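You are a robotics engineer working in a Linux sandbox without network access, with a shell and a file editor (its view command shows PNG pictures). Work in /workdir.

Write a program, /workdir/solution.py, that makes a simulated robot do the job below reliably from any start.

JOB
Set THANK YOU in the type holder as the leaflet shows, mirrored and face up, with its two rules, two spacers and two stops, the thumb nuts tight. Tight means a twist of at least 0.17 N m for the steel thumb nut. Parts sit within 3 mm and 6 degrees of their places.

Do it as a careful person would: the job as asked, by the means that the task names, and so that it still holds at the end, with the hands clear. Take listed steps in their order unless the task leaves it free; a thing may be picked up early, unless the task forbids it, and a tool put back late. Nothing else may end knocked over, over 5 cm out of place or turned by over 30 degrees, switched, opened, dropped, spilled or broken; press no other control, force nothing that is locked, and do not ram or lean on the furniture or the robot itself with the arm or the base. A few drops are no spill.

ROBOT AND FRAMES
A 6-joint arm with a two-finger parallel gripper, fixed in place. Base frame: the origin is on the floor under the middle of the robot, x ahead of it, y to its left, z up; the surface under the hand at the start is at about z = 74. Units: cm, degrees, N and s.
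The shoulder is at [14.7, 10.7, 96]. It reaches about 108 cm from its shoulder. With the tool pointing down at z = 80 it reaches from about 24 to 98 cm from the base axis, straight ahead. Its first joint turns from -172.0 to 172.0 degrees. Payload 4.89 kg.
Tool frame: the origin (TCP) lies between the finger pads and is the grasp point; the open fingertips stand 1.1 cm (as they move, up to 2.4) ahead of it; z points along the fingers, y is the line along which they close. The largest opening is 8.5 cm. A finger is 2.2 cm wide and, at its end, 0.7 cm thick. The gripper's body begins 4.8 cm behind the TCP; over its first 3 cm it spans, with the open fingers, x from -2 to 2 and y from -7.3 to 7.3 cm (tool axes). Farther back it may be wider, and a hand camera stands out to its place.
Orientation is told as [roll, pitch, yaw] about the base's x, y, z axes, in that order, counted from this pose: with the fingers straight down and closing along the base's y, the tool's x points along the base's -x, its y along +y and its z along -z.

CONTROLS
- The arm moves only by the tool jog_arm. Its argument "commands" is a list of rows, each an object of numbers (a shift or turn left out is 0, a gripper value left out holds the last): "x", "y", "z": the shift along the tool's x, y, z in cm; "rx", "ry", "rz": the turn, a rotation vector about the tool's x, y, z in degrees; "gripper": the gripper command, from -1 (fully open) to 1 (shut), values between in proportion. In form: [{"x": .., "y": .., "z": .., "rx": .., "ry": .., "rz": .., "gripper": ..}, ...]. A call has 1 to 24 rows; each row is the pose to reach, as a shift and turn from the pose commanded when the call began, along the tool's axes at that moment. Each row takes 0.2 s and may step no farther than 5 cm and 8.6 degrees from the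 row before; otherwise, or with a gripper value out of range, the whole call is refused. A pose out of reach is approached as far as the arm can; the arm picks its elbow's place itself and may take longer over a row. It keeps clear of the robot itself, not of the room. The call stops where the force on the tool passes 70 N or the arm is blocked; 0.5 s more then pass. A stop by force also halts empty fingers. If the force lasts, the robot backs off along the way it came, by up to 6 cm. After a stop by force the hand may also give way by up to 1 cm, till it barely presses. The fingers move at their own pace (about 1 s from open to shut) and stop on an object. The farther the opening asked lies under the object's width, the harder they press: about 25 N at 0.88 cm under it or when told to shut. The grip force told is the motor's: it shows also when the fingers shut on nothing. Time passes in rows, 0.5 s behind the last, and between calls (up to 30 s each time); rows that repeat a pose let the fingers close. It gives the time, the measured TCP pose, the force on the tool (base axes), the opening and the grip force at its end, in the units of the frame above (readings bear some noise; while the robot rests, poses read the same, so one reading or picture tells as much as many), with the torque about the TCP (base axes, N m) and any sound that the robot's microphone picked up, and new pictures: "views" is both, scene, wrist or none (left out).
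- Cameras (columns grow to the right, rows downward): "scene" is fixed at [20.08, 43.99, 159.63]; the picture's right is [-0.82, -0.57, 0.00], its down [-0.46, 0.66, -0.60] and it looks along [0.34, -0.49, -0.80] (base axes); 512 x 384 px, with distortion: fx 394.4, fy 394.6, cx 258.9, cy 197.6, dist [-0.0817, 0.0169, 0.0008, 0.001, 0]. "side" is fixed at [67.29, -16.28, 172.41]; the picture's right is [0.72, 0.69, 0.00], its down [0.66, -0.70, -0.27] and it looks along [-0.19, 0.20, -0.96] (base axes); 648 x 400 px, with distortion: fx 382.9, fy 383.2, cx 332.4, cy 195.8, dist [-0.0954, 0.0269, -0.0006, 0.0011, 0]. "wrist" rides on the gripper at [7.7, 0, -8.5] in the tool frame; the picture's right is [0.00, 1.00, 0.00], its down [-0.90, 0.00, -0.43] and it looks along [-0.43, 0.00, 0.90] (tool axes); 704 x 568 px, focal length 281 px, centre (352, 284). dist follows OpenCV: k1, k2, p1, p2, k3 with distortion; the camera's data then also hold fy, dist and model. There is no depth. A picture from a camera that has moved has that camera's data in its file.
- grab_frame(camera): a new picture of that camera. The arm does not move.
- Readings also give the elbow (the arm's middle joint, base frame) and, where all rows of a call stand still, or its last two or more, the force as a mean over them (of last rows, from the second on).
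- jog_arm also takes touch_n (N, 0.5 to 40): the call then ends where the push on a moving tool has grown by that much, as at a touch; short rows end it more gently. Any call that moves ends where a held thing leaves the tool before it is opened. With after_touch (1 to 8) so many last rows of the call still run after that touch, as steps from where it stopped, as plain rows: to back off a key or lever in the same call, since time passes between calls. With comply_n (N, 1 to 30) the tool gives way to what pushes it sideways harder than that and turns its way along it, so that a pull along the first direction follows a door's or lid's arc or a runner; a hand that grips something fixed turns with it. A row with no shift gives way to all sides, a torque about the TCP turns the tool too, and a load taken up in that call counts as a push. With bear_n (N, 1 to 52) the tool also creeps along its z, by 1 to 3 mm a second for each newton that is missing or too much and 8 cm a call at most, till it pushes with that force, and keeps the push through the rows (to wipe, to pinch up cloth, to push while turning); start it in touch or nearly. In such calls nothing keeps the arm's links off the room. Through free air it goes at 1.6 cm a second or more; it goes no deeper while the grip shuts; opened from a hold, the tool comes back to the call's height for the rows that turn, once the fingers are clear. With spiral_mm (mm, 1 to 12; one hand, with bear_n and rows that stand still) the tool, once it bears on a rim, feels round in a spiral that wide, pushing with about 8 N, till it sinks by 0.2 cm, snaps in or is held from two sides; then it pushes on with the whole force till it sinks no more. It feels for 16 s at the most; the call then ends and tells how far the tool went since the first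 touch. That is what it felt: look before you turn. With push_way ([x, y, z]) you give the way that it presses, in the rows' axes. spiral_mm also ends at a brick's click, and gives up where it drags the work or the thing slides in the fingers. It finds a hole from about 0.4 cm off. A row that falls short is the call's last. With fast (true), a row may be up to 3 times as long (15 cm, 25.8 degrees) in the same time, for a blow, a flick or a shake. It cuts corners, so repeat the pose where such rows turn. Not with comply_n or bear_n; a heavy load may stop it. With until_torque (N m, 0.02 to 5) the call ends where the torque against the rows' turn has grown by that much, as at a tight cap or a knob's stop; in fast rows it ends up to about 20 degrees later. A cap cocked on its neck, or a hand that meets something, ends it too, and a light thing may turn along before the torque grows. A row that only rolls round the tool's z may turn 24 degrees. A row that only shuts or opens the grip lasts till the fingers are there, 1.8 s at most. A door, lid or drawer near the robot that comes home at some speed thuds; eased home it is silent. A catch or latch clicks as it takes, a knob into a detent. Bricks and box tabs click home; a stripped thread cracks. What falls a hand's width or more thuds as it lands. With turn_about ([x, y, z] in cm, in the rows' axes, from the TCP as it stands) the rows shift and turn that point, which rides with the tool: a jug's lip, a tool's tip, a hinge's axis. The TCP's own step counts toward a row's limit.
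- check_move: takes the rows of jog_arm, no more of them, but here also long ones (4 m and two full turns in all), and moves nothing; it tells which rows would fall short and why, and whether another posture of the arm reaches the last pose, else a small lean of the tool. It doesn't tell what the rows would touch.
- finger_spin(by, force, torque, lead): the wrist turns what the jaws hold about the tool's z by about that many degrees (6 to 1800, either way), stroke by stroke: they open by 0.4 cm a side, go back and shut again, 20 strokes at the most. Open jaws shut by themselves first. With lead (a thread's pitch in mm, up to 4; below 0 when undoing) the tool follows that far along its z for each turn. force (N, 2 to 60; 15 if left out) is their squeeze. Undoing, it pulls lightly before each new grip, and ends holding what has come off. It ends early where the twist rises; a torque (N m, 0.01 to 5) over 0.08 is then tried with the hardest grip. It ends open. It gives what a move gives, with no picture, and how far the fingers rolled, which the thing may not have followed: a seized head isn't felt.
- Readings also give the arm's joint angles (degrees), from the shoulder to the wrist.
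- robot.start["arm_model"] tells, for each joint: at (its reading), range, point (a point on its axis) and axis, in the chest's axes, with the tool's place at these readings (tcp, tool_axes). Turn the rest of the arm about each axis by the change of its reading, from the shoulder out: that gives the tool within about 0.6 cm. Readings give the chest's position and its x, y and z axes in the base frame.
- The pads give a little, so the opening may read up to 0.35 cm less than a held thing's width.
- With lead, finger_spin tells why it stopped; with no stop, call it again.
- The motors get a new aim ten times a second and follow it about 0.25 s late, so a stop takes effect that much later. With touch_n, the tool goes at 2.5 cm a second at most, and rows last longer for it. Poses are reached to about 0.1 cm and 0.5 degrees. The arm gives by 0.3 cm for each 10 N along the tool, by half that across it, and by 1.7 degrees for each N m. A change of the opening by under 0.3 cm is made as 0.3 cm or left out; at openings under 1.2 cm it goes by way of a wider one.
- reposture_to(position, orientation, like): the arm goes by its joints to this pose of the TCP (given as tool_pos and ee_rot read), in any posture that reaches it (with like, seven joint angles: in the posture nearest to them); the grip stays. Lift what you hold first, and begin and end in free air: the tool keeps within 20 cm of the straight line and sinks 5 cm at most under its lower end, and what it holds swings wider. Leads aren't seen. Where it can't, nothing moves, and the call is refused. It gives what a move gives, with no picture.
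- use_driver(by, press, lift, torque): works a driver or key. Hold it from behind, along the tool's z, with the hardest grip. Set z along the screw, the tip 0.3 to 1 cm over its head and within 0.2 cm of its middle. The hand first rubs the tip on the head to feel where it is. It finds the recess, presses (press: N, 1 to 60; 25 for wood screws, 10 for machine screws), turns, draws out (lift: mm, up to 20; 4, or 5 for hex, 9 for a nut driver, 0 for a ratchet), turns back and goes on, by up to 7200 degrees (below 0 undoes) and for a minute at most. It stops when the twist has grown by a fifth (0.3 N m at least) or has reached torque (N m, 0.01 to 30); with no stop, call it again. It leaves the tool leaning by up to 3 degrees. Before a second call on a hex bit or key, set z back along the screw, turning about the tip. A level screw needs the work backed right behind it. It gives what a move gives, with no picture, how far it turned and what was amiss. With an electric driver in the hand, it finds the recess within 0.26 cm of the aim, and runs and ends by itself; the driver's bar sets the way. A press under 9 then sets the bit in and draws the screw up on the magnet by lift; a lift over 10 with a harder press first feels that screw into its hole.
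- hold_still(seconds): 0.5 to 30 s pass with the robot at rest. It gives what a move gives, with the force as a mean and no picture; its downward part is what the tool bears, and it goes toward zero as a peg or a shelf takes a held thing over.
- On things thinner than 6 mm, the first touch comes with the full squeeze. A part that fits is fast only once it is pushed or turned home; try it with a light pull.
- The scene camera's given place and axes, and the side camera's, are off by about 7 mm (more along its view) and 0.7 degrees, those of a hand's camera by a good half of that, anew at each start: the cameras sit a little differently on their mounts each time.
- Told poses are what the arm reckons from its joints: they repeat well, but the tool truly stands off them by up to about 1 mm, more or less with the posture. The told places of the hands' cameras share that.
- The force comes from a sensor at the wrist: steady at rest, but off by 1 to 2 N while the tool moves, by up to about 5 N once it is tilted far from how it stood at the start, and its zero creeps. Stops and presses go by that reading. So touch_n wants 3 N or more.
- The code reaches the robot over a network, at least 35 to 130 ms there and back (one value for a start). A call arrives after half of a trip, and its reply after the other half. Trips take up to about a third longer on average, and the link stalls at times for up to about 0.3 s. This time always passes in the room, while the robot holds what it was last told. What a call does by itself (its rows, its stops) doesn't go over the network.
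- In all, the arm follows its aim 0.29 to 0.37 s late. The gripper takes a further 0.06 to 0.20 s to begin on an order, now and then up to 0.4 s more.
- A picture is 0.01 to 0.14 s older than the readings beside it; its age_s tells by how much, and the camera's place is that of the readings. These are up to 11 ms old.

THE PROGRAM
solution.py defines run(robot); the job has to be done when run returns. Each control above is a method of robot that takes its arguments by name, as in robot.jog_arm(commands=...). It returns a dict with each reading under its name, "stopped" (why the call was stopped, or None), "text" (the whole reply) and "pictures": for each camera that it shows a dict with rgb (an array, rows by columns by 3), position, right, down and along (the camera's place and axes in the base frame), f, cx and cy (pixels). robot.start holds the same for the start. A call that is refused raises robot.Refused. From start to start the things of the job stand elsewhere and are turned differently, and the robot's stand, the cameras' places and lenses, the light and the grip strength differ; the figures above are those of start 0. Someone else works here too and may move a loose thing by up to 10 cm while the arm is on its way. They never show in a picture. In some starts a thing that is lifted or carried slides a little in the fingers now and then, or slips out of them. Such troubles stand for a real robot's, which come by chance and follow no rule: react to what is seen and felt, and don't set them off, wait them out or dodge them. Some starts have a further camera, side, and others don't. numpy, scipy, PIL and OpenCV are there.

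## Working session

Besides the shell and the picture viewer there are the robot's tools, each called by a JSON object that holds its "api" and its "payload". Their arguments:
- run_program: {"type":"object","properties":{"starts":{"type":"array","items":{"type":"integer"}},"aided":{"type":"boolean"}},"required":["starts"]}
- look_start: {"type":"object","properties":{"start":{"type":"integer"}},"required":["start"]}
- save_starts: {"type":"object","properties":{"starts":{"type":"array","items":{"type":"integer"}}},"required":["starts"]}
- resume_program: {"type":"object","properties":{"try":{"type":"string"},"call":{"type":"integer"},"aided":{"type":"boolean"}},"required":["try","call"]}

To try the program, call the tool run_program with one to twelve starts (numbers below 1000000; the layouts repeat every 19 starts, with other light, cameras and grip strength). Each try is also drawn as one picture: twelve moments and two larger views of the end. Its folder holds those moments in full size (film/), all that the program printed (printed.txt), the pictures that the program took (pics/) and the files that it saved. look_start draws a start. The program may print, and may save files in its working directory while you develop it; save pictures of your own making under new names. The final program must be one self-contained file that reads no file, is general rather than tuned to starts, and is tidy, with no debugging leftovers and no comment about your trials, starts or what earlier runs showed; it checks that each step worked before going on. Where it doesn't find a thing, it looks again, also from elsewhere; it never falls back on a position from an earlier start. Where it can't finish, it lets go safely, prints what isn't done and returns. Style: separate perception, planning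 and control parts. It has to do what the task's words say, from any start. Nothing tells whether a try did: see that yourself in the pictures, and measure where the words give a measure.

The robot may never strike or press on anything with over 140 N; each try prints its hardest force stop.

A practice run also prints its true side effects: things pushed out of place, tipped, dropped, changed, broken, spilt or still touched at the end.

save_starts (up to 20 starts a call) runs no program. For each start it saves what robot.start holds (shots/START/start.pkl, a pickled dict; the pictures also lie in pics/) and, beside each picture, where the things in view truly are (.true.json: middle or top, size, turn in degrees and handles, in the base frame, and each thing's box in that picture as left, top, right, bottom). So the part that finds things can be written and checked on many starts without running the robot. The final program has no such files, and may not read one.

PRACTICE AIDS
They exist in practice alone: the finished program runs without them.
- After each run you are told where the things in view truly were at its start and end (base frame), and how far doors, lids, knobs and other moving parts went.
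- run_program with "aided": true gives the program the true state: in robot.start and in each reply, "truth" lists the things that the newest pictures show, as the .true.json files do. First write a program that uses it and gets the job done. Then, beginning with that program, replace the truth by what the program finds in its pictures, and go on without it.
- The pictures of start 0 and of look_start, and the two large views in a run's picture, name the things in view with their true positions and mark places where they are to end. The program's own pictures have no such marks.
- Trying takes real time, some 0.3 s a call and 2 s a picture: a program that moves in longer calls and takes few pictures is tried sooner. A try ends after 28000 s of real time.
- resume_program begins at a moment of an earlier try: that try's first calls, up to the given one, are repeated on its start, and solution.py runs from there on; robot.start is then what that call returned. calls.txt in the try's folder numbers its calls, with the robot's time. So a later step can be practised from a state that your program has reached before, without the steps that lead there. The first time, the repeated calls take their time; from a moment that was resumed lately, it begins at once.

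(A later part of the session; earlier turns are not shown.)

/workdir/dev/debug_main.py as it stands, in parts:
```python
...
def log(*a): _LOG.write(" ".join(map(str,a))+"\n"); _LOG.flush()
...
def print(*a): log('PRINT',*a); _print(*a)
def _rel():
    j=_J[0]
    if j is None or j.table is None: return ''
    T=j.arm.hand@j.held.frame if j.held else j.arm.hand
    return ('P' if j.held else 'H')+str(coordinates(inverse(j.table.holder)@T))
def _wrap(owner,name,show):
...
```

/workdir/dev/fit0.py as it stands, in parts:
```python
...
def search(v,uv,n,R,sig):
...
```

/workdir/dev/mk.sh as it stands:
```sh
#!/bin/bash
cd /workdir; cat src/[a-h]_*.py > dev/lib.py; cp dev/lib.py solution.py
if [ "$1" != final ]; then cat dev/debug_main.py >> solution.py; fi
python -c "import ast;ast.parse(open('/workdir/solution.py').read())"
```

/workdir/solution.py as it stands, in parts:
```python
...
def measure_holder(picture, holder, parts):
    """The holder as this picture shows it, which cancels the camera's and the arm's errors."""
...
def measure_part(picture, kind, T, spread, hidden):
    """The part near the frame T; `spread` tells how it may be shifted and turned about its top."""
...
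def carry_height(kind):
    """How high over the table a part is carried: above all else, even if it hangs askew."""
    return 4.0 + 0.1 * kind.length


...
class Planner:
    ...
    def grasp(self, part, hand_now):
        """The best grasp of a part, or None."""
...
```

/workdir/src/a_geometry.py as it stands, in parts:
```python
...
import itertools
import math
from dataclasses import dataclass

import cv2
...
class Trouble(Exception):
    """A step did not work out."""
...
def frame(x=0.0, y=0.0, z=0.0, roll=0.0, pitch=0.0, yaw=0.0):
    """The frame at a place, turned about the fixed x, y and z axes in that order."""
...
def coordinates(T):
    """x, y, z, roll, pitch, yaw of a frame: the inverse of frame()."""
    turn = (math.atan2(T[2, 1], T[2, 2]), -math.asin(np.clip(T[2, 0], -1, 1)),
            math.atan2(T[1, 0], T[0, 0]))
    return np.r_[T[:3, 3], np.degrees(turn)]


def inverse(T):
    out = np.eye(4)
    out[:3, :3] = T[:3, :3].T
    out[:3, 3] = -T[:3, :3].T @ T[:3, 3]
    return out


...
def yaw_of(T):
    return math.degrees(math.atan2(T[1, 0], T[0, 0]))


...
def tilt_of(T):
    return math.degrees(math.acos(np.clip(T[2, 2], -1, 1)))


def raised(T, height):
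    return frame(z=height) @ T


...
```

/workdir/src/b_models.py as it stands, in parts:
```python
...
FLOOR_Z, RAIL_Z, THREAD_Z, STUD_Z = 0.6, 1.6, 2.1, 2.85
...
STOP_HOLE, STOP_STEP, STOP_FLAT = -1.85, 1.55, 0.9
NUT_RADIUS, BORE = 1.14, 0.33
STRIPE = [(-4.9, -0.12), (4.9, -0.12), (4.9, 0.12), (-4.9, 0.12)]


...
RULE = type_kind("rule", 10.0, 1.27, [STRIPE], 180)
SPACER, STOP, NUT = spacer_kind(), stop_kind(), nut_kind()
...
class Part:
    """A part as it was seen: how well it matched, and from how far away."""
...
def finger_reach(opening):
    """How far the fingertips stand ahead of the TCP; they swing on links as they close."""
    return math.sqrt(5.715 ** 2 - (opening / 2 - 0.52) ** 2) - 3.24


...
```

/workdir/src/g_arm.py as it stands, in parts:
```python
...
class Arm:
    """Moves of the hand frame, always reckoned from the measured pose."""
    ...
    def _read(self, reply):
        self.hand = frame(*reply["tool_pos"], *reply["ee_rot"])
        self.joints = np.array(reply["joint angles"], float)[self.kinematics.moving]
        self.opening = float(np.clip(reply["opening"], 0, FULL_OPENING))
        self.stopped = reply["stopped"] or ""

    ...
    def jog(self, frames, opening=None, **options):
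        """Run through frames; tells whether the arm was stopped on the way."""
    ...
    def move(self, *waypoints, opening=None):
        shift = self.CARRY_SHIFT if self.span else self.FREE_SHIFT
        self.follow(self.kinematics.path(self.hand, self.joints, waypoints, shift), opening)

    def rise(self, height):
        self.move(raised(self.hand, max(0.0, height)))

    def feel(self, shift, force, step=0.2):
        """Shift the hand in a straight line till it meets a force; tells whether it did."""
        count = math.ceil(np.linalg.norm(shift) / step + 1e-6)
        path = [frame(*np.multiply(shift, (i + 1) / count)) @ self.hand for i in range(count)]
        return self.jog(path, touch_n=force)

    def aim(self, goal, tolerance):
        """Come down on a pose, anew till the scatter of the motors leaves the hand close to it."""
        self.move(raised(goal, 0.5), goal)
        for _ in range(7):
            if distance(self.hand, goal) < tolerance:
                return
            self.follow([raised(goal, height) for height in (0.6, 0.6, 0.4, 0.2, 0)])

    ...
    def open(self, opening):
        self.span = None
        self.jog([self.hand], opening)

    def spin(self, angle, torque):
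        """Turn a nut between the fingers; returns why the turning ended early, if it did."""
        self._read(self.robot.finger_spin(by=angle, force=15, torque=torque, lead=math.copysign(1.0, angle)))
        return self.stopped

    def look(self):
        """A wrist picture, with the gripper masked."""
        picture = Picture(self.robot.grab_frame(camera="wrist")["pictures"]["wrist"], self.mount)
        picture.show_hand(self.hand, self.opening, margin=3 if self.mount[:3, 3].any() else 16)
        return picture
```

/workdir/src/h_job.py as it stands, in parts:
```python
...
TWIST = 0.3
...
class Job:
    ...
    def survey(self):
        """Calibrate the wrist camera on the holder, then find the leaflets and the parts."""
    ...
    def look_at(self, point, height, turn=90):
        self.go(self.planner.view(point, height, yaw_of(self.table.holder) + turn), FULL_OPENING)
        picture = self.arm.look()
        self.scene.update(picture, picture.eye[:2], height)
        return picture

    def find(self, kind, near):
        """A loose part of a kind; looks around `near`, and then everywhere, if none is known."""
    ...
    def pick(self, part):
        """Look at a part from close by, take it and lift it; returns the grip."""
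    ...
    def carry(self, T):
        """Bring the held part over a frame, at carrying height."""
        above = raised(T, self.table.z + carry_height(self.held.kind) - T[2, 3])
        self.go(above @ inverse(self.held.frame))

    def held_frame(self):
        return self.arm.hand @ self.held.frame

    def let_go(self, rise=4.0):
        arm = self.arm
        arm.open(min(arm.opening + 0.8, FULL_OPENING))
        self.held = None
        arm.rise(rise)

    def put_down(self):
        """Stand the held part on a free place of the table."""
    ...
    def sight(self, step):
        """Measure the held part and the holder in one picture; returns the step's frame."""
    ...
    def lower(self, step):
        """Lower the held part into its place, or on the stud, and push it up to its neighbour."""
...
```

```bash
cd /workdir && cat src/h_job.py dev/debug_main.py; grep -n -i "spin" runs/011_start0/log.txt | cut -c1-900
```

```text
# ======================================================================================
# Control: the job
# ======================================================================================

TABLE_Z = 74.0
TWIST = 0.3
CALIBRATION_VIEWS = ((-3, 0, 20, 0, 0), (0, 1, 24, 90, 20), (3, 0, 20, 180, 0), (0, -7, 18, 90, -18))
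SURVEY_VIEWS = ((0, -24), (-27, -24), (-27, -7), (-27, 9), (0, 7), (27, 9), (27, -7), (27, -24))
SEARCH_VIEWS = ((38, -14), (38, 4), (33, 16), (14, 2), (-14, 2), (-33, 14), (-38, -2), (-38, -20),
                (-18, -32), (-14, -15), (14, -15), (18, -32))


class Job:
    def __init__(self, robot):
        self.robot = robot
        self.arm = Arm(robot)
        self.steps, self.done = leaflet_steps(), []
        self.table = self.scene = self.planner = None
        self.held = None

    # ---- Looking around --------------------------------------------------------------

    def spot_holder(self):
        """A rough frame of the holder from the fixed cameras; the arm steps aside if need be."""
        arm, start = self.arm, self.arm.hand
        pictures = {name: data for name, data in self.robot.start["pictures"].items() if name != "wrist"}
        for swing in (30, -30, None):
            for data in pictures.values():
                score, holder = guess_holder(Picture(data), np.array([50.0, 0.0]), 100, 0.6,
                                             TABLE_Z, range(0, 360, 5))
                if score > 0.72:
                    return holder
            if swing:
                column = frame(*arm.kinematics.column)
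                arm.move(column @ frame(z=10, yaw=swing) @ inverse(column) @ start)
                pictures = {name: self.robot.grab_frame(camera=name)["pictures"][name] for name in pictures}
        raise Trouble("the holder was not found")

    def view_holder(self, holder, x, y, height, turn, pitch):
        """A picture from a point near the holder's middle."""
        eye = apply(holder @ HOLDER_MIDDLE, (x, y, height))
        self.arm.move(viewpoint(self.arm.kinematics, eye, yaw_of(holder) + turn, pitch), opening=FULL_OPENING)
        return self.arm.look()

    def survey(self):
        """Calibrate the wrist camera on the holder, then find the leaflets and the parts."""
        arm, holder = self.arm, self.spot_holder()
        pictures, guesses = [], []
        for view in ((0, -3, 30, 90, 0),) + CALIBRATION_VIEWS:
            picture = self.view_holder(holder, *view)
            score, guess = guess_holder(picture, (holder @ HOLDER_MIDDLE)[:2, 3], 22, 0.25, TABLE_Z,
                                        yaw_of(holder) + np.arange(-9, 10, 1.5))
            if score > 0.55:
                holder = guesses[0] if guesses else guess
                pictures.append(picture)
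                guesses.append(guess)
        if len(pictures) < 3:
            raise Trouble("the wrist camera does not find the holder")
        arm.mount, holder, _ = calibrate(pictures, *first_estimate(pictures, guesses))
        wide = [self.view_holder(holder, x, y, 30, 90, 0) for x, y in SURVEY_VIEWS]
        arm.mount, holder, support = calibrate(pictures + wide, arm.mount, holder)
        if support < 0.6:
            raise Trouble("the holder could not be measured")
        for picture in pictures + wide:
            picture.camera = picture.told @ arm.mount
            picture.show_hand(picture.hand, picture.opening)
        self.table = Table(holder, pictures[0])
        self.table.find_leaflets(pictures + wide)
        self.scene = Scene(self.table)
        self.planner = Planner(arm.kinematics, self.scene)
        for picture in pictures[:1] + wide:
            self.scene.update(picture, picture.eye[:2], 26)

    def go(self, goal, opening=None):
        arm = self.arm
        shift = arm.CARRY_SHIFT if arm.span else arm.FREE_SHIFT
        arm.follow(self.planner.route(arm.hand, arm.joints, goal, shift), opening)

    def look_at(self, point, height, turn=90):
        self.go(self.planner.view(point, height, yaw_of(self.table.holder) + turn), FULL_OPENING)
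        picture = self.arm.look()
        self.scene.update(picture, picture.eye[:2], height)
        return picture

    def find(self, kind, near):
        """A loose part of a kind; looks around `near`, and then everywhere, if none is known."""
        views = [(near, 22, 90), (near, 30, 0)] if near is not None else []
        views += [(apply(self.table.middle, (x, y, 0)), 24, 90) for x, y in SEARCH_VIEWS]
        for view in views + [None]:
            parts = [part for part in self.scene.loose if part.kind is kind]
            if parts:
                return min(parts, key=lambda part: distance(part.frame, self.table.middle))
            if view:
                self.look_at(*view)
        raise Missing(f"no loose {kind.name} was found")

    # ---- Taking parts and putting them down ------------------------------------------

    def pick(self, part):
        """Look at a part from close by, take it and lift it; returns the grip."""
        arm, grasp = self.arm, None
        for _ in range(4):
            grasp, earlier = self.planner.grasp(part, arm.hand), grasp
            if grasp is None and earlier is None:
                self.look_at(part.frame[:3, 3], 20)
                part = self.scene.nearest(part)
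                grasp = self.planner.grasp(part, arm.hand)
            if grasp is None:
                raise Trouble(f"there is no way to grasp the {part.kind.name}")
            step = inverse(arm.hand) @ grasp.hover
            if earlier and np.linalg.norm(step[:3, 3]) < 1.5 and abs(yaw_of(step)) < 20:
                break
            self.go(grasp.hover, grasp.opening)
            self.scene.update(arm.look(), part.frame[:2, 3], 11)
            part = self.scene.nearest(part)
        else:
            raise Trouble(f"the {part.kind.name} does not stay in sight")
        arm.move(raised(grasp.hand, 3.5), opening=grasp.opening)
        self.scene.loose.remove(part)
        if arm.feel((0, 0, grasp.hand[2, 3] - arm.hand[2, 3]), force=6, step=0.35):
            raise Trouble(f"the fingers touched something beside the {part.kind.name}")
        if not arm.grip(grasp.grip.span):
            raise Trouble(f"the fingers missed the {part.kind.name}")
        x, _, z = (inverse(arm.hand) @ grasp.hand)[:3, 3]
        self.held = Part(part.kind, frame(x, 0, z) @ inverse(grasp.grip.hand))
        arm.rise(self.table.z + carry_height(part.kind) - part.frame[2, 3])
        return grasp.grip

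    def carry(self, T):
        """Bring the held part over a frame, at carrying height."""
        above = raised(T, self.table.z + carry_height(self.held.kind) - T[2, 3])
        self.go(above @ inverse(self.held.frame))

    def held_frame(self):
        return self.arm.hand @ self.held.frame

    def let_go(self, rise=4.0):
        arm = self.arm
        arm.open(min(arm.opening + 0.8, FULL_OPENING))
        self.held = None
        arm.rise(rise)

    def put_down(self):
        """Stand the held part on a free place of the table."""
        arm, kind = self.arm, self.held.kind
        arm.rise(self.table.z + carry_height(kind) - self.held_frame()[2, 3])
        for place in itertools.islice(self.planner.free_places(kind, self.held.frame, arm.hand), 0, 9, 3):
            self.carry(place)
            touched = arm.feel((0, 0, place[2, 3] - 0.8 - self.held_frame()[2, 3]), force=4, step=0.25)
            if not touched or self.held_frame()[2, 3] < place[2, 3] + 1.0:
                self.let_go(rise=6.0)
                self.scene.loose.append(Part(kind, place, 0.6, 30.0))
                return self.scene.loose[-1]
            arm.rise(3.0)
        raise Trouble("there is no free place on the table")

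    # ---- Setting parts in the holder -------------------------------------------------

    def sight(self, step):
        """Measure the held part and the holder in one picture; returns the step's frame."""
        picture = self.arm.look()
        seen = measure_held(picture, step.kind, self.held.frame)
        if seen.quality < 0.55:
            raise Trouble(f"the {step.kind.name} is not seen well in the fingers")
        self.held.frame = inverse(self.arm.hand) @ seen.frame
        if tilt_of(self.held.frame) > 8:
            raise Trouble(f"the {step.kind.name} has turned in the fingers")
        return measure_holder(picture, self.table.holder, self.scene.set + [seen]) @ step.place

    def lower(self, step):
        """Lower the held part into its place, or on the stud, and push it up to its neighbour."""
        arm, kind = self.arm, step.kind
        on_stud = kind in (STOP, NUT)
        gap = frame(-0.6 if step.in_line else 0.0)
        self.carry(self.table.holder @ step.place @ gap)
        for attempt in range(4):
            target = self.sight(step)
            entry = (STUD_Z if on_stud else RAIL_Z) + 0.35 - step.place[2, 3]
            arm.aim(raised(target @ gap, entry) @ inverse(self.held.frame), 0.035 if on_stud else 0.07)
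            tip = -self.held.frame[2, 3] - finger_reach(arm.opening)
            rest = THREAD_Z if kind is NUT else max(FLOOR_Z, RAIL_Z - tip)
            rest += target[2, 3] - step.place[2, 3]
            for force in (3.5, 5, 7):
                arm.feel((0, 0, rest - 0.25 - self.held_frame()[2, 3]), force, step=0.15)
                if self.held_frame()[2, 3] < rest + (0.45 if kind is NUT else 0.25):
                    return self.push_up(target) if step.in_line else None
            arm.rise(self.table.z + carry_height(kind) - self.held_frame()[2, 3])
        raise Trouble(f"the {kind.name} does not go in")

    def push_up(self, target):
        for force in (4, 6):
            short = -(inverse(target) @ self.held_frame())[0, 3]
            self.arm.feel(target[:3, 0] * (short + 0.3), force, step=0.15)
            if (inverse(target) @ self.held_frame())[0, 3] > -0.1:
                return

    def tighten(self, step):
        """Run the nut down its stud till the twist is reached."""
        arm = self.arm
        stud = self.held_frame()
        arm.open(2 * NUT_RADIUS + 0.9)
        self.held = None
        for tip, angle in ((0.8, 1440), (0.4, 720), (0.4, 720), (0.4, 720), (0.4, 720)):
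            z = self.table.z + RAIL_Z + tip + finger_reach(2 * NUT_RADIUS)
            arm.move(frame(*stud[:2, 3], z, yaw=yaw_of(self.table.holder)), opening=2 * NUT_RADIUS + 0.9)
            reason = arm.spin(angle, TWIST)
            if reason:
                break
        arm.open(2 * NUT_RADIUS + 0.9)
        arm.rise(4.0)

    def check(self, step):
        """Whether the step's part is seen to sit in its place."""
        picture = self.arm.look()
        expected = Part(step.kind, self.table.holder @ step.place)
        holder = measure_holder(picture, self.table.holder, self.scene.set + [expected])
        seen = measure_part(picture, step.kind, holder @ step.place, (0.3, 0.2, 0.2, 3, 3, 3), picture.hidden)
        error = inverse(holder @ step.place) @ seen.frame
        self.error = coordinates(error), seen.quality
        return seen.quality > 0.55 and np.abs(error[:3, 3]).max() < 0.25 and tilt_of(error) < 5

    def carry_out(self, step):
        near = None
        for _ in range(6):
            try:
                part = self.find(step.kind, near)
                near = part.frame[:3, 3]
                if not self.pick(part).final:
                    self.put_down()
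                    continue
                self.lower(step)
                if step.kind is NUT:
                    self.tighten(step)
                else:
                    self.let_go()
                self.check(step)
                self.scene.set.append(Part(step.kind, self.table.holder @ step.place))
                self.done.append(step)
                return
            except Missing:
                raise
            except Trouble as trouble:
                print(f"{step}: {trouble}")
                if self.arm.span:
                    self.put_down()
                else:
                    near = self.arm.hand[:3, 3]
                    self.held = None
                    self.arm.open(self.arm.opening + 0.8)
                    self.arm.rise(8.0)
                    self.look_at(near, 22)
        raise Trouble(f"the {step} could not be set")


def run(robot):
    job = Job(robot)
    try:
        job.survey()
        for step in job.steps:
            job.carry_out(step)
    except Trouble as trouble:
        print("Stopped:", trouble)
    job.arm.rise(10)


# ---- dev only ----
import pickle, time, traceback
np.set_printoptions(suppress=True,precision=3,linewidth=200)
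_LOG=open("log.txt","w"); _PICS=[]; _J=[None]
def log(*a): _LOG.write(" ".join(map(str,a))+"\n"); _LOG.flush()
_print=print
def print(*a): log('PRINT',*a); _print(*a)
def _rel():
    j=_J[0]
    if j is None or j.table is None: return ''
    T=j.arm.hand@j.held.frame if j.held else j.arm.hand
    return ('P' if j.held else 'H')+str(coordinates(inverse(j.table.holder)@T))
def _wrap(owner,name,show):
    f=owner[name] if isinstance(owner,dict) else getattr(owner,name)
    def g(*a,**k):
        r=f(*a,**k)
        try:
            s=show(r,*a,**k)
            if s is not None: log(' ',name,s)
        except Exception: log(traceback.format_exc())
        return r
    owner.__setitem__(name,g) if isinstance(owner,dict) else setattr(owner,name,g)
_read=Arm._read
def _r(self,reply): self.reply=reply; _read(self,reply)
Arm._read=_r
def _look(r,arm):
    j=_J[0]; _PICS.append(dict(rgb=r.rgb,told=r.told,hand=r.hand,opening=r.opening,f=r.focal[0],tag=len(j.done),held=(j.held.kind.name,j.held.frame.copy()) if j.held else None)); return '#%d t=%.0f'%(len(_PICS)-1,arm.reply['t'])
_wrap(Arm,'look',_look)
_wrap(Arm,'feel',lambda r,arm,shift,force,step=0:f"{np.round(shift,2)} {force} -> {r} {_rel()} F{arm.reply['wrist_force']}")
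_wrap(Arm,'aim',lambda r,arm,goal,tol:f"{coordinates(inverse(goal)@arm.hand)}")
_wrap(Arm,'grip',lambda r,arm,span:f"{r} {span} {arm.opening} {arm.reply['gripper_force']}")
_wrap(Arm,'spin',lambda r,arm,a,t:_rel()+' | '.join(l for l in arm.reply['text'].split('\n') if not l.startswith(('chest','elbow','joint','tool_pos','ee_rot','wrist'))))
_wrap(Planner,'grasp',lambda r,pl,part,h:f"{part.kind.name} q{part.quality:.2f} r{part.range:.0f} {coordinates(part.frame)} -> "+(f"{np.round(coordinates(r.grip.hand),1)} final {r.grip.final} open {r.opening:.1f}" if r else 'NONE'))
_wrap(globals(),'measure_held',lambda r,p,kind,held:f"q{r.quality:.2f} {coordinates(inverse(p.hand@held)@r.frame)}")
_wrap(globals(),'measure_holder',lambda r,p,H,parts:f"{coordinates(inverse(H)@r)}")
_wrap(globals(),'calibrate',lambda r,*a:f"{coordinates(r[0])} {coordinates(r[1])} {r[2]:.2f}")
_wrap(Job,'check',lambda r,j,step:f"{r} {getattr(j,'error','')}")
_wrap(Job,'survey',lambda r,j:' '.join(sorted(p.kind.name for p in j.scene.loose)))
_wrap(Job,'put_down',lambda r,j,*a,**k:f"{_rel()}")
_co=Job.carry_out
def _c(self,step,*a): log('STEP',step); return _co(self,step,*a)
Job.carry_out=_c
_ji=Job.__init__
def _i(self,robot): _J[0]=self; _ji(self,robot)
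Job.__init__=_i
_run=run
def run(robot):
    try: _run(robot)
    except Exception: log(traceback.format_exc()); raise
    finally:
        j=_J[0]; log('END done',len(j.done),'cpu',round(time.process_time()))
        for d in _PICS: d['rgb']=cv2.imencode('.png',d['rgb'])[1] if 0 else None
        if j.table: pickle.dump(dict(H=j.table.holder,mount=j.arm.mount,leaflets=j.table.leaflets,pics=_PICS),open('log.pkl','wb'))
231:  spin H[-14.916   2.27    4.674  -0.5     0.4   -69.438]t: 476.5 | mean force: [-0.2, 0.27, 0.27] | torque: [-0.02, -0.02, -0.01] | opening: 3.47 | gripper_force: 0.0 | fingers rolled: 970.0 | strokes: 6
232:  spin H[-14.856   2.28    4.344   0.2     0.2    -0.238]t: 529.8 | mean force: [-0.13, 0.45, 0.0] | torque: [-0.08, -0.03, -0.01] | opening: 3.47 | gripper_force: 0.0 | fingers rolled: 720.0 | strokes: 5
233:  spin H[-14.956   2.3     4.374   0.     -0.1    38.562]t: 579.4 | mean force: [-0.16, 0.27, 0.3] | torque: [-0.05, -0.02, 0.0] | opening: 3.47 | gripper_force: 0.0 | fingers rolled: 483.0 | strokes: 5 | stopped: the twist at the wrist rose to the torque asked for
248:  spin H[-14.909  -2.35    4.744  -0.8    -0.2   -70.038]t: 677.6 | mean force: [0.05, 0.15, 0.22] | torque: [-0.02, -0.01, -0.01] | opening: 3.47 | gripper_force: 0.1 | fingers rolled: 970.0 | strokes: 6
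249:  spin H[-14.949  -2.29    4.204  -0.6    -0.4     0.262]t: 730.6 | mean force: [-0.05, 0.3, 0.39] | torque: [-0.05, 0.0, 0.0] | opening: 3.47 | gripper_force: 0.1 | fingers rolled: 720.0 | strokes: 5
250:  spin H[-14.979  -2.34    4.284   0.5    -0.6    28.162]t: 780.7 | mean force: [-0.39, 0.44, -0.15] | torque: [-0.07, -0.04, 0.0] | opening: 3.47 | gripper_force: 0.2 | fingers rolled: 492.0 | strokes: 5 | stopped: it turns too hard, or the strokes slip, at about 0.26 N m
```

```bash
cd /workdir && sed -n '196,330p' runs/011_start0/log.txt | cut -c1-170 | sed 's/  */ /g'; ls runs/011_start0; cat runs/011_start0/printed.txt | head -30
```

```text
 grip True 2.54 2.56 24.7
 look #50 t=352
 measure_held q0.83 [-0.035 -0.021 0.068 -0.001 0.315 0.008]
 measure_holder [ 0.025 -0.011 0.004 0. -0. 0.032]
 aim [-0.038 -0.046 -0.014 -0. 0.115 0.138]
 feel [ 0. 0. -2.31] 3.5 -> True P[-13.096 2.231 1.125 -0.001 0.215 0.17 ] F[-0.3, 0.3, 0.4]
 look #51 t=372
 measure_holder [ 0.052 0.019 0.002 0. -0. 0.062]
 check True (array([-0.035, 0.018, 0.062, -0.018, 0.406, 0.212]), 0.8253012048192772)
STEP stop on the second line's side
 grasp stop q0.87 r38 [ 44.214 -10.329 73.956 0. -0. 2.585] -> [ 1.7 0. 3. 0. -0. 0. ] final True open 4.2
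 look #52 t=376
 grasp stop q0.87 r21 [ 44.206 -10.345 73.956 0. -0. 2.278] -> [ 1.7 0. 3. 0. -0. 0. ] final True open 4.2
 feel [ 0. 0. -3.53] 6 -> False H[ 3.651 -16.153 3.034 -0.2 -0. 92.462] F[0.0, 0.3, 0.6]
 grip True 2.54 2.52 25.0
 look #53 t=387
 measure_held q0.91 [-0.03 -0.001 0.071 -0.001 0.123 0.004]
 measure_holder [ 0.027 0.014 0.003 0. -0. 0.047]
 aim [ 0.021 -0.027 0.034 -0.101 0.023 -0.081]
 feel [ 0. 0. -2.41] 3.5 -> True P[-13.071 -2.347 1.058 -0.101 0.023 -0.034] F[0.3, 0.7, 0.8]
 look #54 t=395
 measure_holder [ 0.014 0.015 -0.007 0. -0. 0.078]
 check False (array([-0.247, -0.097, 0.388, -1.3 , -0.527, 0.051]), 0.718562874251497)
STEP nut on the first line's side
 grasp nut q0.85 r24 [ 70.783 -13.303 73.956 0. -0. 0.001] -> [ 0. 0. 2.7 0. -0. 0. ] final True open 4.0
 look #55 t=397
 grasp nut q0.84 r22 [ 70.789 -13.305 73.956 0. -0. 0.001] -> [ 0. 0. 2.7 0. -0. 0. ] final True open 4.0
 feel [ 0. 0. -3.46] 6 -> False H[ 6.718 8.775 2.804 -0.1 -0.1 -0.038] F[0.1, 0.2, 0.7]
 grip True 2.28 2.23 24.6
 look #56 t=407
 measure_held q0.83 [-0.098 0.05 0.102 -0. 4.488 -0. ]
 measure_holder [ 0.002 0.026 -0.011 0. -0. -0.027]
 aim [ 0.004 -0.033 0.054 0.199 0.288 -0.011]
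 feel [ 0. 0. -1.4] 3.5 -> True P[-14.98 2.299 2.543 0.199 0.288 -0.023] F[-0.2, 0.6, 0.1]
 feel [ 0. 0. -0.7] 5 -> True P[-14.98 2.359 2.223 0.199 0.288 -0.023] F[-0.1, 0.3, 0.3]
 spin H[-14.916 2.27 4.674 -0.5 0.4 -69.438]t: 476.5 | mean force: [-0.2, 0.27, 0.27] | torque: [-0.02, -0.02, -0.01] | opening: 3.47 | gripper_force: 0.0 | 
 spin H[-14.856 2.28 4.344 0.2 0.2 -0.238]t: 529.8 | mean force: [-0.13, 0.45, 0.0] | torque: [-0.08, -0.03, -0.01] | opening: 3.47 | gripper_force: 0.0 | 
 spin H[-14.956 2.3 4.374 0. -0.1 38.562]t: 579.4 | mean force: [-0.16, 0.27, 0.3] | torque: [-0.05, -0.02, 0.0] | opening: 3.47 | gripper_force: 0.0 | fi
 look #57 t=582
 measure_holder [ 0.018 -0.019 -0.026 0. -0. 0.012]
 check True (array([-0.004, -0.005, 0.05 , -0.304, -1.865, 0.001]), 1.0)
STEP nut on the second line's side
 grasp nut q0.84 r23 [ 73.012 -18.04 73.956 0. -0. 0.001] -> [ 0. 0. 2.7 0. -0. 0. ] final True open 4.0
 look #58 t=584
 grasp nut q0.88 r22 [ 73.018 -18.019 73.956 0. -0. 0. ] -> [ 0. 0. 2.7 0. -0. 0. ] final True open 4.0
 feel [ 0. 0. -3.47] 6 -> False H[11.42 10.992 2.764 -0.3 0.1 44.662] F[-0.2, 0.3, 0.5]
 grip True 2.28 2.29 25.1
 look #59 t=596
 measure_held q0.72 [ 0.007 -0.012 -0. -0.001 3.321 0. ]
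 measure_holder [ 0.011 -0.01 -0.005 0. -0. 0.027]
 aim [ 0.043 -0.025 0.038 -0.205 0.021 -0.065]
 feel [ 0. 0. -1.39] 3.5 -> True P[-14.908 -2.312 2.145 -0.201 0.021 -0.05 ] F[-0.5, 0.3, 0.9]
 spin H[-14.909 -2.35 4.744 -0.8 -0.2 -70.038]t: 677.6 | mean force: [0.05, 0.15, 0.22] | torque: [-0.02, -0.01, -0.01] | opening: 3.47 | gripper_force: 0.1 | 
 spin H[-14.949 -2.29 4.204 -0.6 -0.4 0.262]t: 730.6 | mean force: [-0.05, 0.3, 0.39] | torque: [-0.05, 0.0, 0.0] | opening: 3.47 | gripper_force: 0.1 | fing
 spin H[-14.979 -2.34 4.284 0.5 -0.6 28.162]t: 780.7 | mean force: [-0.39, 0.44, -0.15] | torque: [-0.07, -0.04, 0.0] | opening: 3.47 | gripper_force: 0.2 | 
 look #60 t=783
 measure_holder [ 0.025 -0.022 0.002 0. -0. 0.041]
 check True (array([ 0.006, 0.011, -0.006, -0.362, -1.515, 0.002]), 0.9885057471264368)
STEP rule on the first line's side
 grasp rule q0.86 r24 [42.304 -2.183 73.956 0. -0. 12.968] -> [ 0. 0. 3.6 0. -0. 0. ] final True open 3.0
 look #61 t=786
 grasp rule q0.89 r23 [42.634 -2.131 73.956 0. -0. 13.024] -> [ 0. 0. 3.6 0. -0. 0. ] final True open 3.0
 feel [ 0. 0. -3.5] 6 -> False H[ -4.471 -19.487 3.554 -0.2 0.2 103.062] F[0.0, 0.1, 0.8]
 grip True 1.27 1.28 25.3
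 look #62 t=797
 measure_held q0.93 [ 0.148 -0.035 -0.068 0.001 -1.608 -0.029]
 measure_holder [ 0.03 -0.032 -0.04 0. -0. -0.016]
 aim [-0.003 -0.058 -0.004 0.101 0.292 -0.052]
 feel [ 0. 0. -1.6] 3.5 -> True P[-5.078 6.188 1.366 -0. 0.192 -0.067] F[-0.1, 0.4, -1.9]
 feel [ 0. 0. -1.06] 5 -> True P[-5.045 6.198 1.026 -0. 0.292 -0.067] F[-0.1, -0.1, -1.3]
 feel [ 0. 0. -0.72] 7 -> True P[-5.045 6.198 1.016 -0. 0.292 -0.067] F[-0.4, 0.0, -1.6]
 look #63 t=805
 measure_held q0.94 [-0.499 0.004 0.007 0. 4.885 0.03 ]
 measure_holder [ 0.035 -0.035 -0.037 0. -0. -0.019]
 aim [-0.027 0.029 0.025 0.099 -0.223 -0.019]
 feel [ 0. 0. -1.62] 3.5 -> True P[-5.021 6.263 1.216 0. -0.223 -0.038] F[-0.6, 0.2, -2.5]
 feel [ 0. 0. -0.9] 5 -> False P[-5.039 6.219 0.486 0.1 -0.423 -0.032] F[0.1, 0.4, 1.1]
 look #64 t=813
 measure_holder [-0.006 0.006 -0.032 0. -0. -0.015]
 check True (array([ 0.045, 0.048, -0.08 , 1.02 , 0.14 , 0.001]), 0.7101449275362319)
STEP rule on the second line's side
 grasp rule q0.84 r36 [ 50.717 -19.204 73.956 0. -0. 35.185] -> [ 0. 0. 3.6 0. -0. 0. ] final True open 3.0
 look #65 t=815
 grasp rule q0.89 r23 [ 50.461 -19.372 73.956 0. -0. 35.056] -> [ 0. 0. 3.6 0. -0. 0. ] final True open 3.0
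 feel [ 0. 0. -3.53] 6 -> False H[ 12.785 -11.599 3.584 0. -0. -55.038] F[-0.1, 0.3, 0.3]
 grip True 1.27 1.28 24.4
 look #66 t=825
 measure_held q0.90 [ 0.141 0.002 -0.259 0.002 -1.291 -0.013]
 measure_holder [ 0.03 -0.005 0.018 0. -0. 0.013]
 aim [-0.006 -0.002 0.011 0.201 0.009 0.035]
 feel [ 0. 0. -1.61] 3.5 -> True P[-5.043 -6.238 1.589 0.101 0.209 0.046] F[-0.2, 0.2, -2.2]
 feel [ 0. 0. -1.22] 5 -> True P[-5.053 -6.248 1.579 0.101 0.209 0.046] F[-0.4, 0.2, -2.5]
 feel [ 0. 0. -1.21] 7 -> True P[-5.02 -6.248 1.119 0.101 0.309 0.046] F[-0.3, -0.1, -1.7]
 look #67 t=833
 measure_held q0.83 [ 0.119 -0.009 -0.076 -0. 3.073 0. ]
 measure_holder [ 0.012 -0.011 0.022 0. -0. 0.123]
 aim [ 0.05 -0.024 0.013 -0. -0.018 -0.074]
 feel [ 0. 0. -1.62] 3.5 -> True P[-5.02 -6.333 1.325 0.002 0.282 0.049] F[-0.5, 0.1, -2.6]
 feel [ 0. 0. -0.95] 5 -> True P[-5.01 -6.293 1.023 0.002 0.582 0.049] F[-0.1, 0.4, -2.2]
 feel [ 0. 0. -0.65] 7 -> True P[-4.976 -6.3 1.026 -0.098 0.082 0.046] F[-0.2, 0.6, -2.1]
 look #68 t=841
 measure_held q0.85 [0.071 0.02 0.041 0. 4.34 0.035]
 measure_holder [ 0.026 -0.003 0.015 0. -0. 0.012]
 aim [-0.022 -0.002 0.08 0.108 0.322 0.072]
 feel [ 0. 0. -1.67] 3.5 -> True P[-5.07 -6.276 1.458 0.1 0.322 0.095] F[-0.5, 0.0, -2.0]
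 feel [ 0. 0. -1.09] 5 -> True P[-5.123 -6.296 1.235 0.1 0.522 0.095] F[-0.5, 0.2, -2.2]
 feel [ 0. 0. -0.87] 7 -> True P[-5.053 -6.292 1.093 0.001 -0.078 0.084] F[-0.7, 0.2, -1.8]
 look #69 t=849
 measure_held q0.81 [ 0.184 -0.016 -0.015 0. 4.205 0.004]
PRINT rule on the second line's side: the rule has turned in the fingers
 feel [ 0. 0. -5.79] 4 -> True P[ -8.501 -15.943 0.181 -0.001 0.127 0.188] F[-0.6, 0.5, -1.9]
 put_down H[ -9.688 -15.994 9.924 0. -10.3 0.162]
 grasp rule q0.60 r30 [ 46.025 1.927 73.956 0. -0. -89.962] -> [ 0. 0. 3.6 0. -0. 0. ] final True open 3.0
 look #70 t=861
 grasp rule q0.82 r22 [46.093 3.015 73.956 0. -0. 89.984] -> [ 0. 0. 3.6 0. -0. 0. ] final True open 3.0
 feel [ 0. 0. -3.48] 6 -> False H[ -9.618 -15.954 3.494 -0.4 0.1 -0.038] F[-0.8, 0.2, 0.3]
 grip True 1.27 1.28 24.3
 look #71 t=870
 measure_held q0.98 [ 0.028 -0.004 -0.058 0.001 -0.265 -0.04 ]
 measure_holder [ 0.038 0.006 -0.005 0. -0. 0.003]
 aim [ 0.05 -0.019 0.007 -0.199 0.135 -0.081]
 feel [ 0. 0. -1.61] 3.5 -> True P[-5.014 -6.263 0.582 -0.199 0.135 -0.077] F[0.0, 0.0, -1.9]
 look #72 t=880
 measure_holder [ 0.022 -0.005 0.02 0. -0. 0.04 ]
 check True (array([-0.001, 0.072, -0.031, 0.941, -0.657, -0.034]), 0.6666666666666666)
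END done 16 cpu 16
calls.txt
film
film.png
log.pkl
log.txt
pics
printed.txt
solution.py
T on the first line's side: the fingers missed the T
N on the first line's side: the part slipped out of the fingers
O on the second line's side: the part slipped out of the fingers
rule on the second line's side: the rule has turned in the fingers
```

```bash
cd /workdir && python - <<'EOF'
import re
p='src/h_job.py'
s=open(p).read()
a=s.index('    def lower(self, step):')
new='''    def sink(self, level, slack, forces):
        """Lower the held part to a level, or `slack` short of it; tells whether it got there."""
        for force in forces:
            self.arm.feel((0, 0, level - self.held_frame()[2, 3]), force, step=0.15)
            if self.held_frame()[2, 3] < level + slack:
                return True
        return False

    def lowest_level(self, target):
        """How low the held part can be brought before it meets the floor or the fingers the rails."""
        tip = -self.held.frame[2, 3] - finger_reach(self.arm.opening)
        return target[2, 3] + max(0.0, RAIL_Z - FLOOR_Z - tip)

    def slide_in(self, target):
        """Lower a letter or spacer into its channel and push it up to its neighbour."""
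        self.arm.aim(raised(target @ frame(-0.6), RAIL_Z - FLOOR_Z + 0.35) @ inverse(self.held.frame), 0.07)
        if not self.sink(self.lowest_level(target) + 0.1, 0.25, (3.5, 5, 7)):
            return False
        for force in (4, 6, 8):
            short = -(inverse(target) @ self.held_frame())[0, 3]
            lift = self.lowest_level(target) + 0.15 - self.held_frame()[2, 3]
            self.arm.feel(target[:3, 0] * (short + 0.3) + (0, 0, lift), force, step=0.15)
            if (inverse(target) @ self.held_frame())[0, 3] > -0.12:
                break
        return True

    def slip_on(self, target):
        """Lower a stop or a nut over its stud."""
        floor = target[2, 3] - (STOP_FLAT if self.held.kind is NUT else 0)
        above = raised(target, floor + STUD_Z - FLOOR_Z + 0.35 - target[2, 3])
        self.arm.aim(above @ inverse(self.held.frame), 0.035)
        if self.held.kind is NUT:
            return self.sink(floor + THREAD_Z - FLOOR_Z - 0.25, 0.6, (3.5, 5, 7))
        return self.sink(self.lowest_level(target) - 0.1, 0.4, (3.5, 5, 7))

    def tip_in(self, target):
        """Dip one end of a rule in its slot, slide it to the end wall and lay the rule down."""
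        arm, end, depth = self.arm, frame(RULE.length / 2), 0.45
        tipped = target @ frame(-0.6) @ end @ frame(pitch=4.5) @ inverse(end)
        arm.aim(raised(tipped, RAIL_Z - FLOOR_Z + 0.35) @ inverse(self.held.frame), 0.05)
        if not self.sink(raised(tipped, RAIL_Z - FLOOR_Z - depth)[2, 3], 0.15, (3.5,)):
            return False
        arm.feel(target[:3, 0] * 1.1, 3.5, step=0.12)
        pivot = frame(*-0.04 * target[:3, 0]) @ self.held_frame() @ end
        arm.jog([pivot @ frame(pitch=-0.5 * i) @ inverse(end) @ inverse(self.held.frame)
                 for i in range(1, 10)], touch_n=5)
        return (tilt_of(self.held_frame()) < 1.5
                and self.sink(self.lowest_level(target) - 0.1, 0.35, (3.5, 5)))

    def insert(self, step):
        """Bring the held part into its place, measuring anew after each miss."""
        kind = step.kind
        way_in = {RULE: self.tip_in, STOP: self.slip_on, NUT: self.slip_on}.get(kind, self.slide_in)
        place = self.table.holder @ step.place
        for x, y in ((0, 0), (0, 0), (0.07, 0.05), (-0.07, -0.05), (-0.05, 0.07), (0.05, -0.07)):
            self.carry(place if way_in == self.slip_on else place @ frame(-0.6))
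            if way_in(self.sight(step) @ frame(x, y)):
                return
            self.lift()
        raise Trouble(f"the {kind.name} does not go in")

    def tighten(self):
        """Run the held nut down its stud till the twist is reached."""
        arm, stud, wide = self.arm, self.held_frame(), NUT.width + 0.9
        arm.open(wide)
        self.held = None
        for tip in (0.8, 0.4, 0.4, 0.4, 0.4, 0.4):
            z = self.table.z + RAIL_Z + tip + finger_reach(NUT.width)
            arm.move(frame(*stud[:2, 3], z, yaw=yaw_of(self.table.holder)), opening=wide)
            if arm.spin(900, TWIST) >= SURE_TWIST:
                return
        raise Trouble("the nut does not get tight")

    def check(self, step):
        """Whether the step's part is seen to sit in its place."""
        picture = self.arm.look()
        expected = Part(step.kind, self.table.holder @ step.place)
        holder = measure_holder(picture, self.table.holder, self.scene.set + [expected])
        hidden = picture.hidden
        seen = measure_part(picture, step.kind, holder @ step.place, (0.3, 0.2, 0.01, 0.1, 0.1, 2), hidden)
        error = inverse(holder @ step.place) @ seen.frame
        self.error = coordinates(error), seen.quality
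        return seen.quality > 0.55 and np.abs(error[:3, 3]).max() < 0.25 and tilt_of(error) < 5

    def carry_out(self, step):
        near = None
        for _ in range(8):
            try:
                part = self.find(step.kind, near)
                near = part.frame[:3, 3]
                if not self.pick(part).final:
                    self.put_down()
                    continue
                self.insert(step)
                if step.kind is NUT:
                    self.tighten()
                self.let_go()
                self.check(step)
                self.scene.set.append(Part(step.kind, self.table.holder @ step.place))
                self.done.append(step)
                return
            except Missing:
                raise
            except Trouble as trouble:
                print(f"{step}: {trouble}")
                if self.arm.span:
                    self.put_down()
                else:
                    near = self.arm.hand[:3, 3]
                    self.held = None
                    self.arm.open(self.arm.opening + 0.8)
                    self.arm.rise(8.0)
                    self.look_at(near, 22)
        raise Trouble(f"the {step} could not be set")


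def run(robot):
    job = Job(robot)
    try:
        job.survey()
        for step in job.steps:
            job.carry_out(step)
    except Trouble as trouble:
        print("Stopped:", trouble)
    job.arm.rise(10)


'''
s=s[:a]+new
s=s.replace('TWIST = 0.3\n','TWIST, SURE_TWIST = 0.3, 0.22\n')
s=s.replace('''        arm.rise(self.table.z + carry_height(part.kind) - part.frame[2, 3])
        return grasp.grip
''','''        self.lift()
        return grasp.grip

    def lift(self):
        self.arm.rise(self.table.z + carry_height(self.held.kind) - self.held_frame()[2, 3])
''')
s=s.replace('''        arm.rise(self.table.z + carry_height(kind) - self.held_frame()[2, 3])
        for place in''','''        self.lift()
        for place in''')
open(p,'w').write(s)
p='src/g_arm.py'
s=open(p).read()
s=s.replace('''        """Turn a nut between the fingers; returns why the turning ended early, if it did."""
        self._read(self.robot.finger_spin(by=angle, force=15, torque=torque, lead=math.copysign(1.0, angle)))
        return self.stopped
''','''        """Turn a nut between the fingers; returns the twist that stopped it, or 0."""
        lead = math.copysign(THREAD_PITCH, angle)
        self._read(self.robot.finger_spin(by=angle, force=15, torque=torque, lead=lead))
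        told = re.search(r"([0-9.]+) N m", self.stopped)
        return torque if "torque asked for" in self.stopped else float(told.group(1)) if told else 0.0
''')
open(p,'w').write(s)
p='src/a_geometry.py'
s=open(p).read()
s=s.replace('import math\n','import math\nimport re\n')
open(p,'w').write(s)
p='src/b_models.py'
s=open(p).read()
s=s.replace('NUT_RADIUS, BORE = 1.14, 0.33\n','NUT_RADIUS, BORE = 1.14, 0.33\nTHREAD_PITCH = 1.0  # mm\n')
open(p,'w').write(s)
p='dev/debug_main.py'
s=open(p).read()
s=s.replace("_wrap(Arm,'spin',lambda r,arm,a,t:_rel()+' | '.join(l for l in arm.reply['text'].split('\\n') if not l.startswith(('chest','elbow','joint','tool_pos','ee_rot','wrist'))))",
"_wrap(Arm,'spin',lambda r,arm,a,t:f\"{r} {_rel()} rolled {arm.reply.get('fingers rolled')} {arm.stopped}\")")
s=s.replace("_co=Job.carry_out","""for _n in ('tip_in','slip_on','slide_in'): _wrap(Job,_n,lambda r,j,*a:f"{r} {_rel()}")
_jog=Arm.jog
def _jg(self,*a,**k):
    p0=_rel(); t0=self.reply['t']
    try: return _jog(self,*a,**k)
    except Slipped: log('  SLIP from',p0,'to',_rel(),'t',t0,self.reply['t'],self.stopped,self.opening,self.reply.get('sound')); raise
Arm.jog=_jg
_co=Job.carry_out""")
open(p,'w').write(s)
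EOF
bash dev/mk.sh; grep -n "def let_go" -A6 solution.py
```

```text
1359:    def let_go(self, rise=4.0):
1360-        arm = self.arm
1361-        arm.open(min(arm.opening + 0.8, FULL_OPENING))
1362-        self.held = None
1363-        arm.rise(rise)
1364-
1365-    def put_down(self):
```

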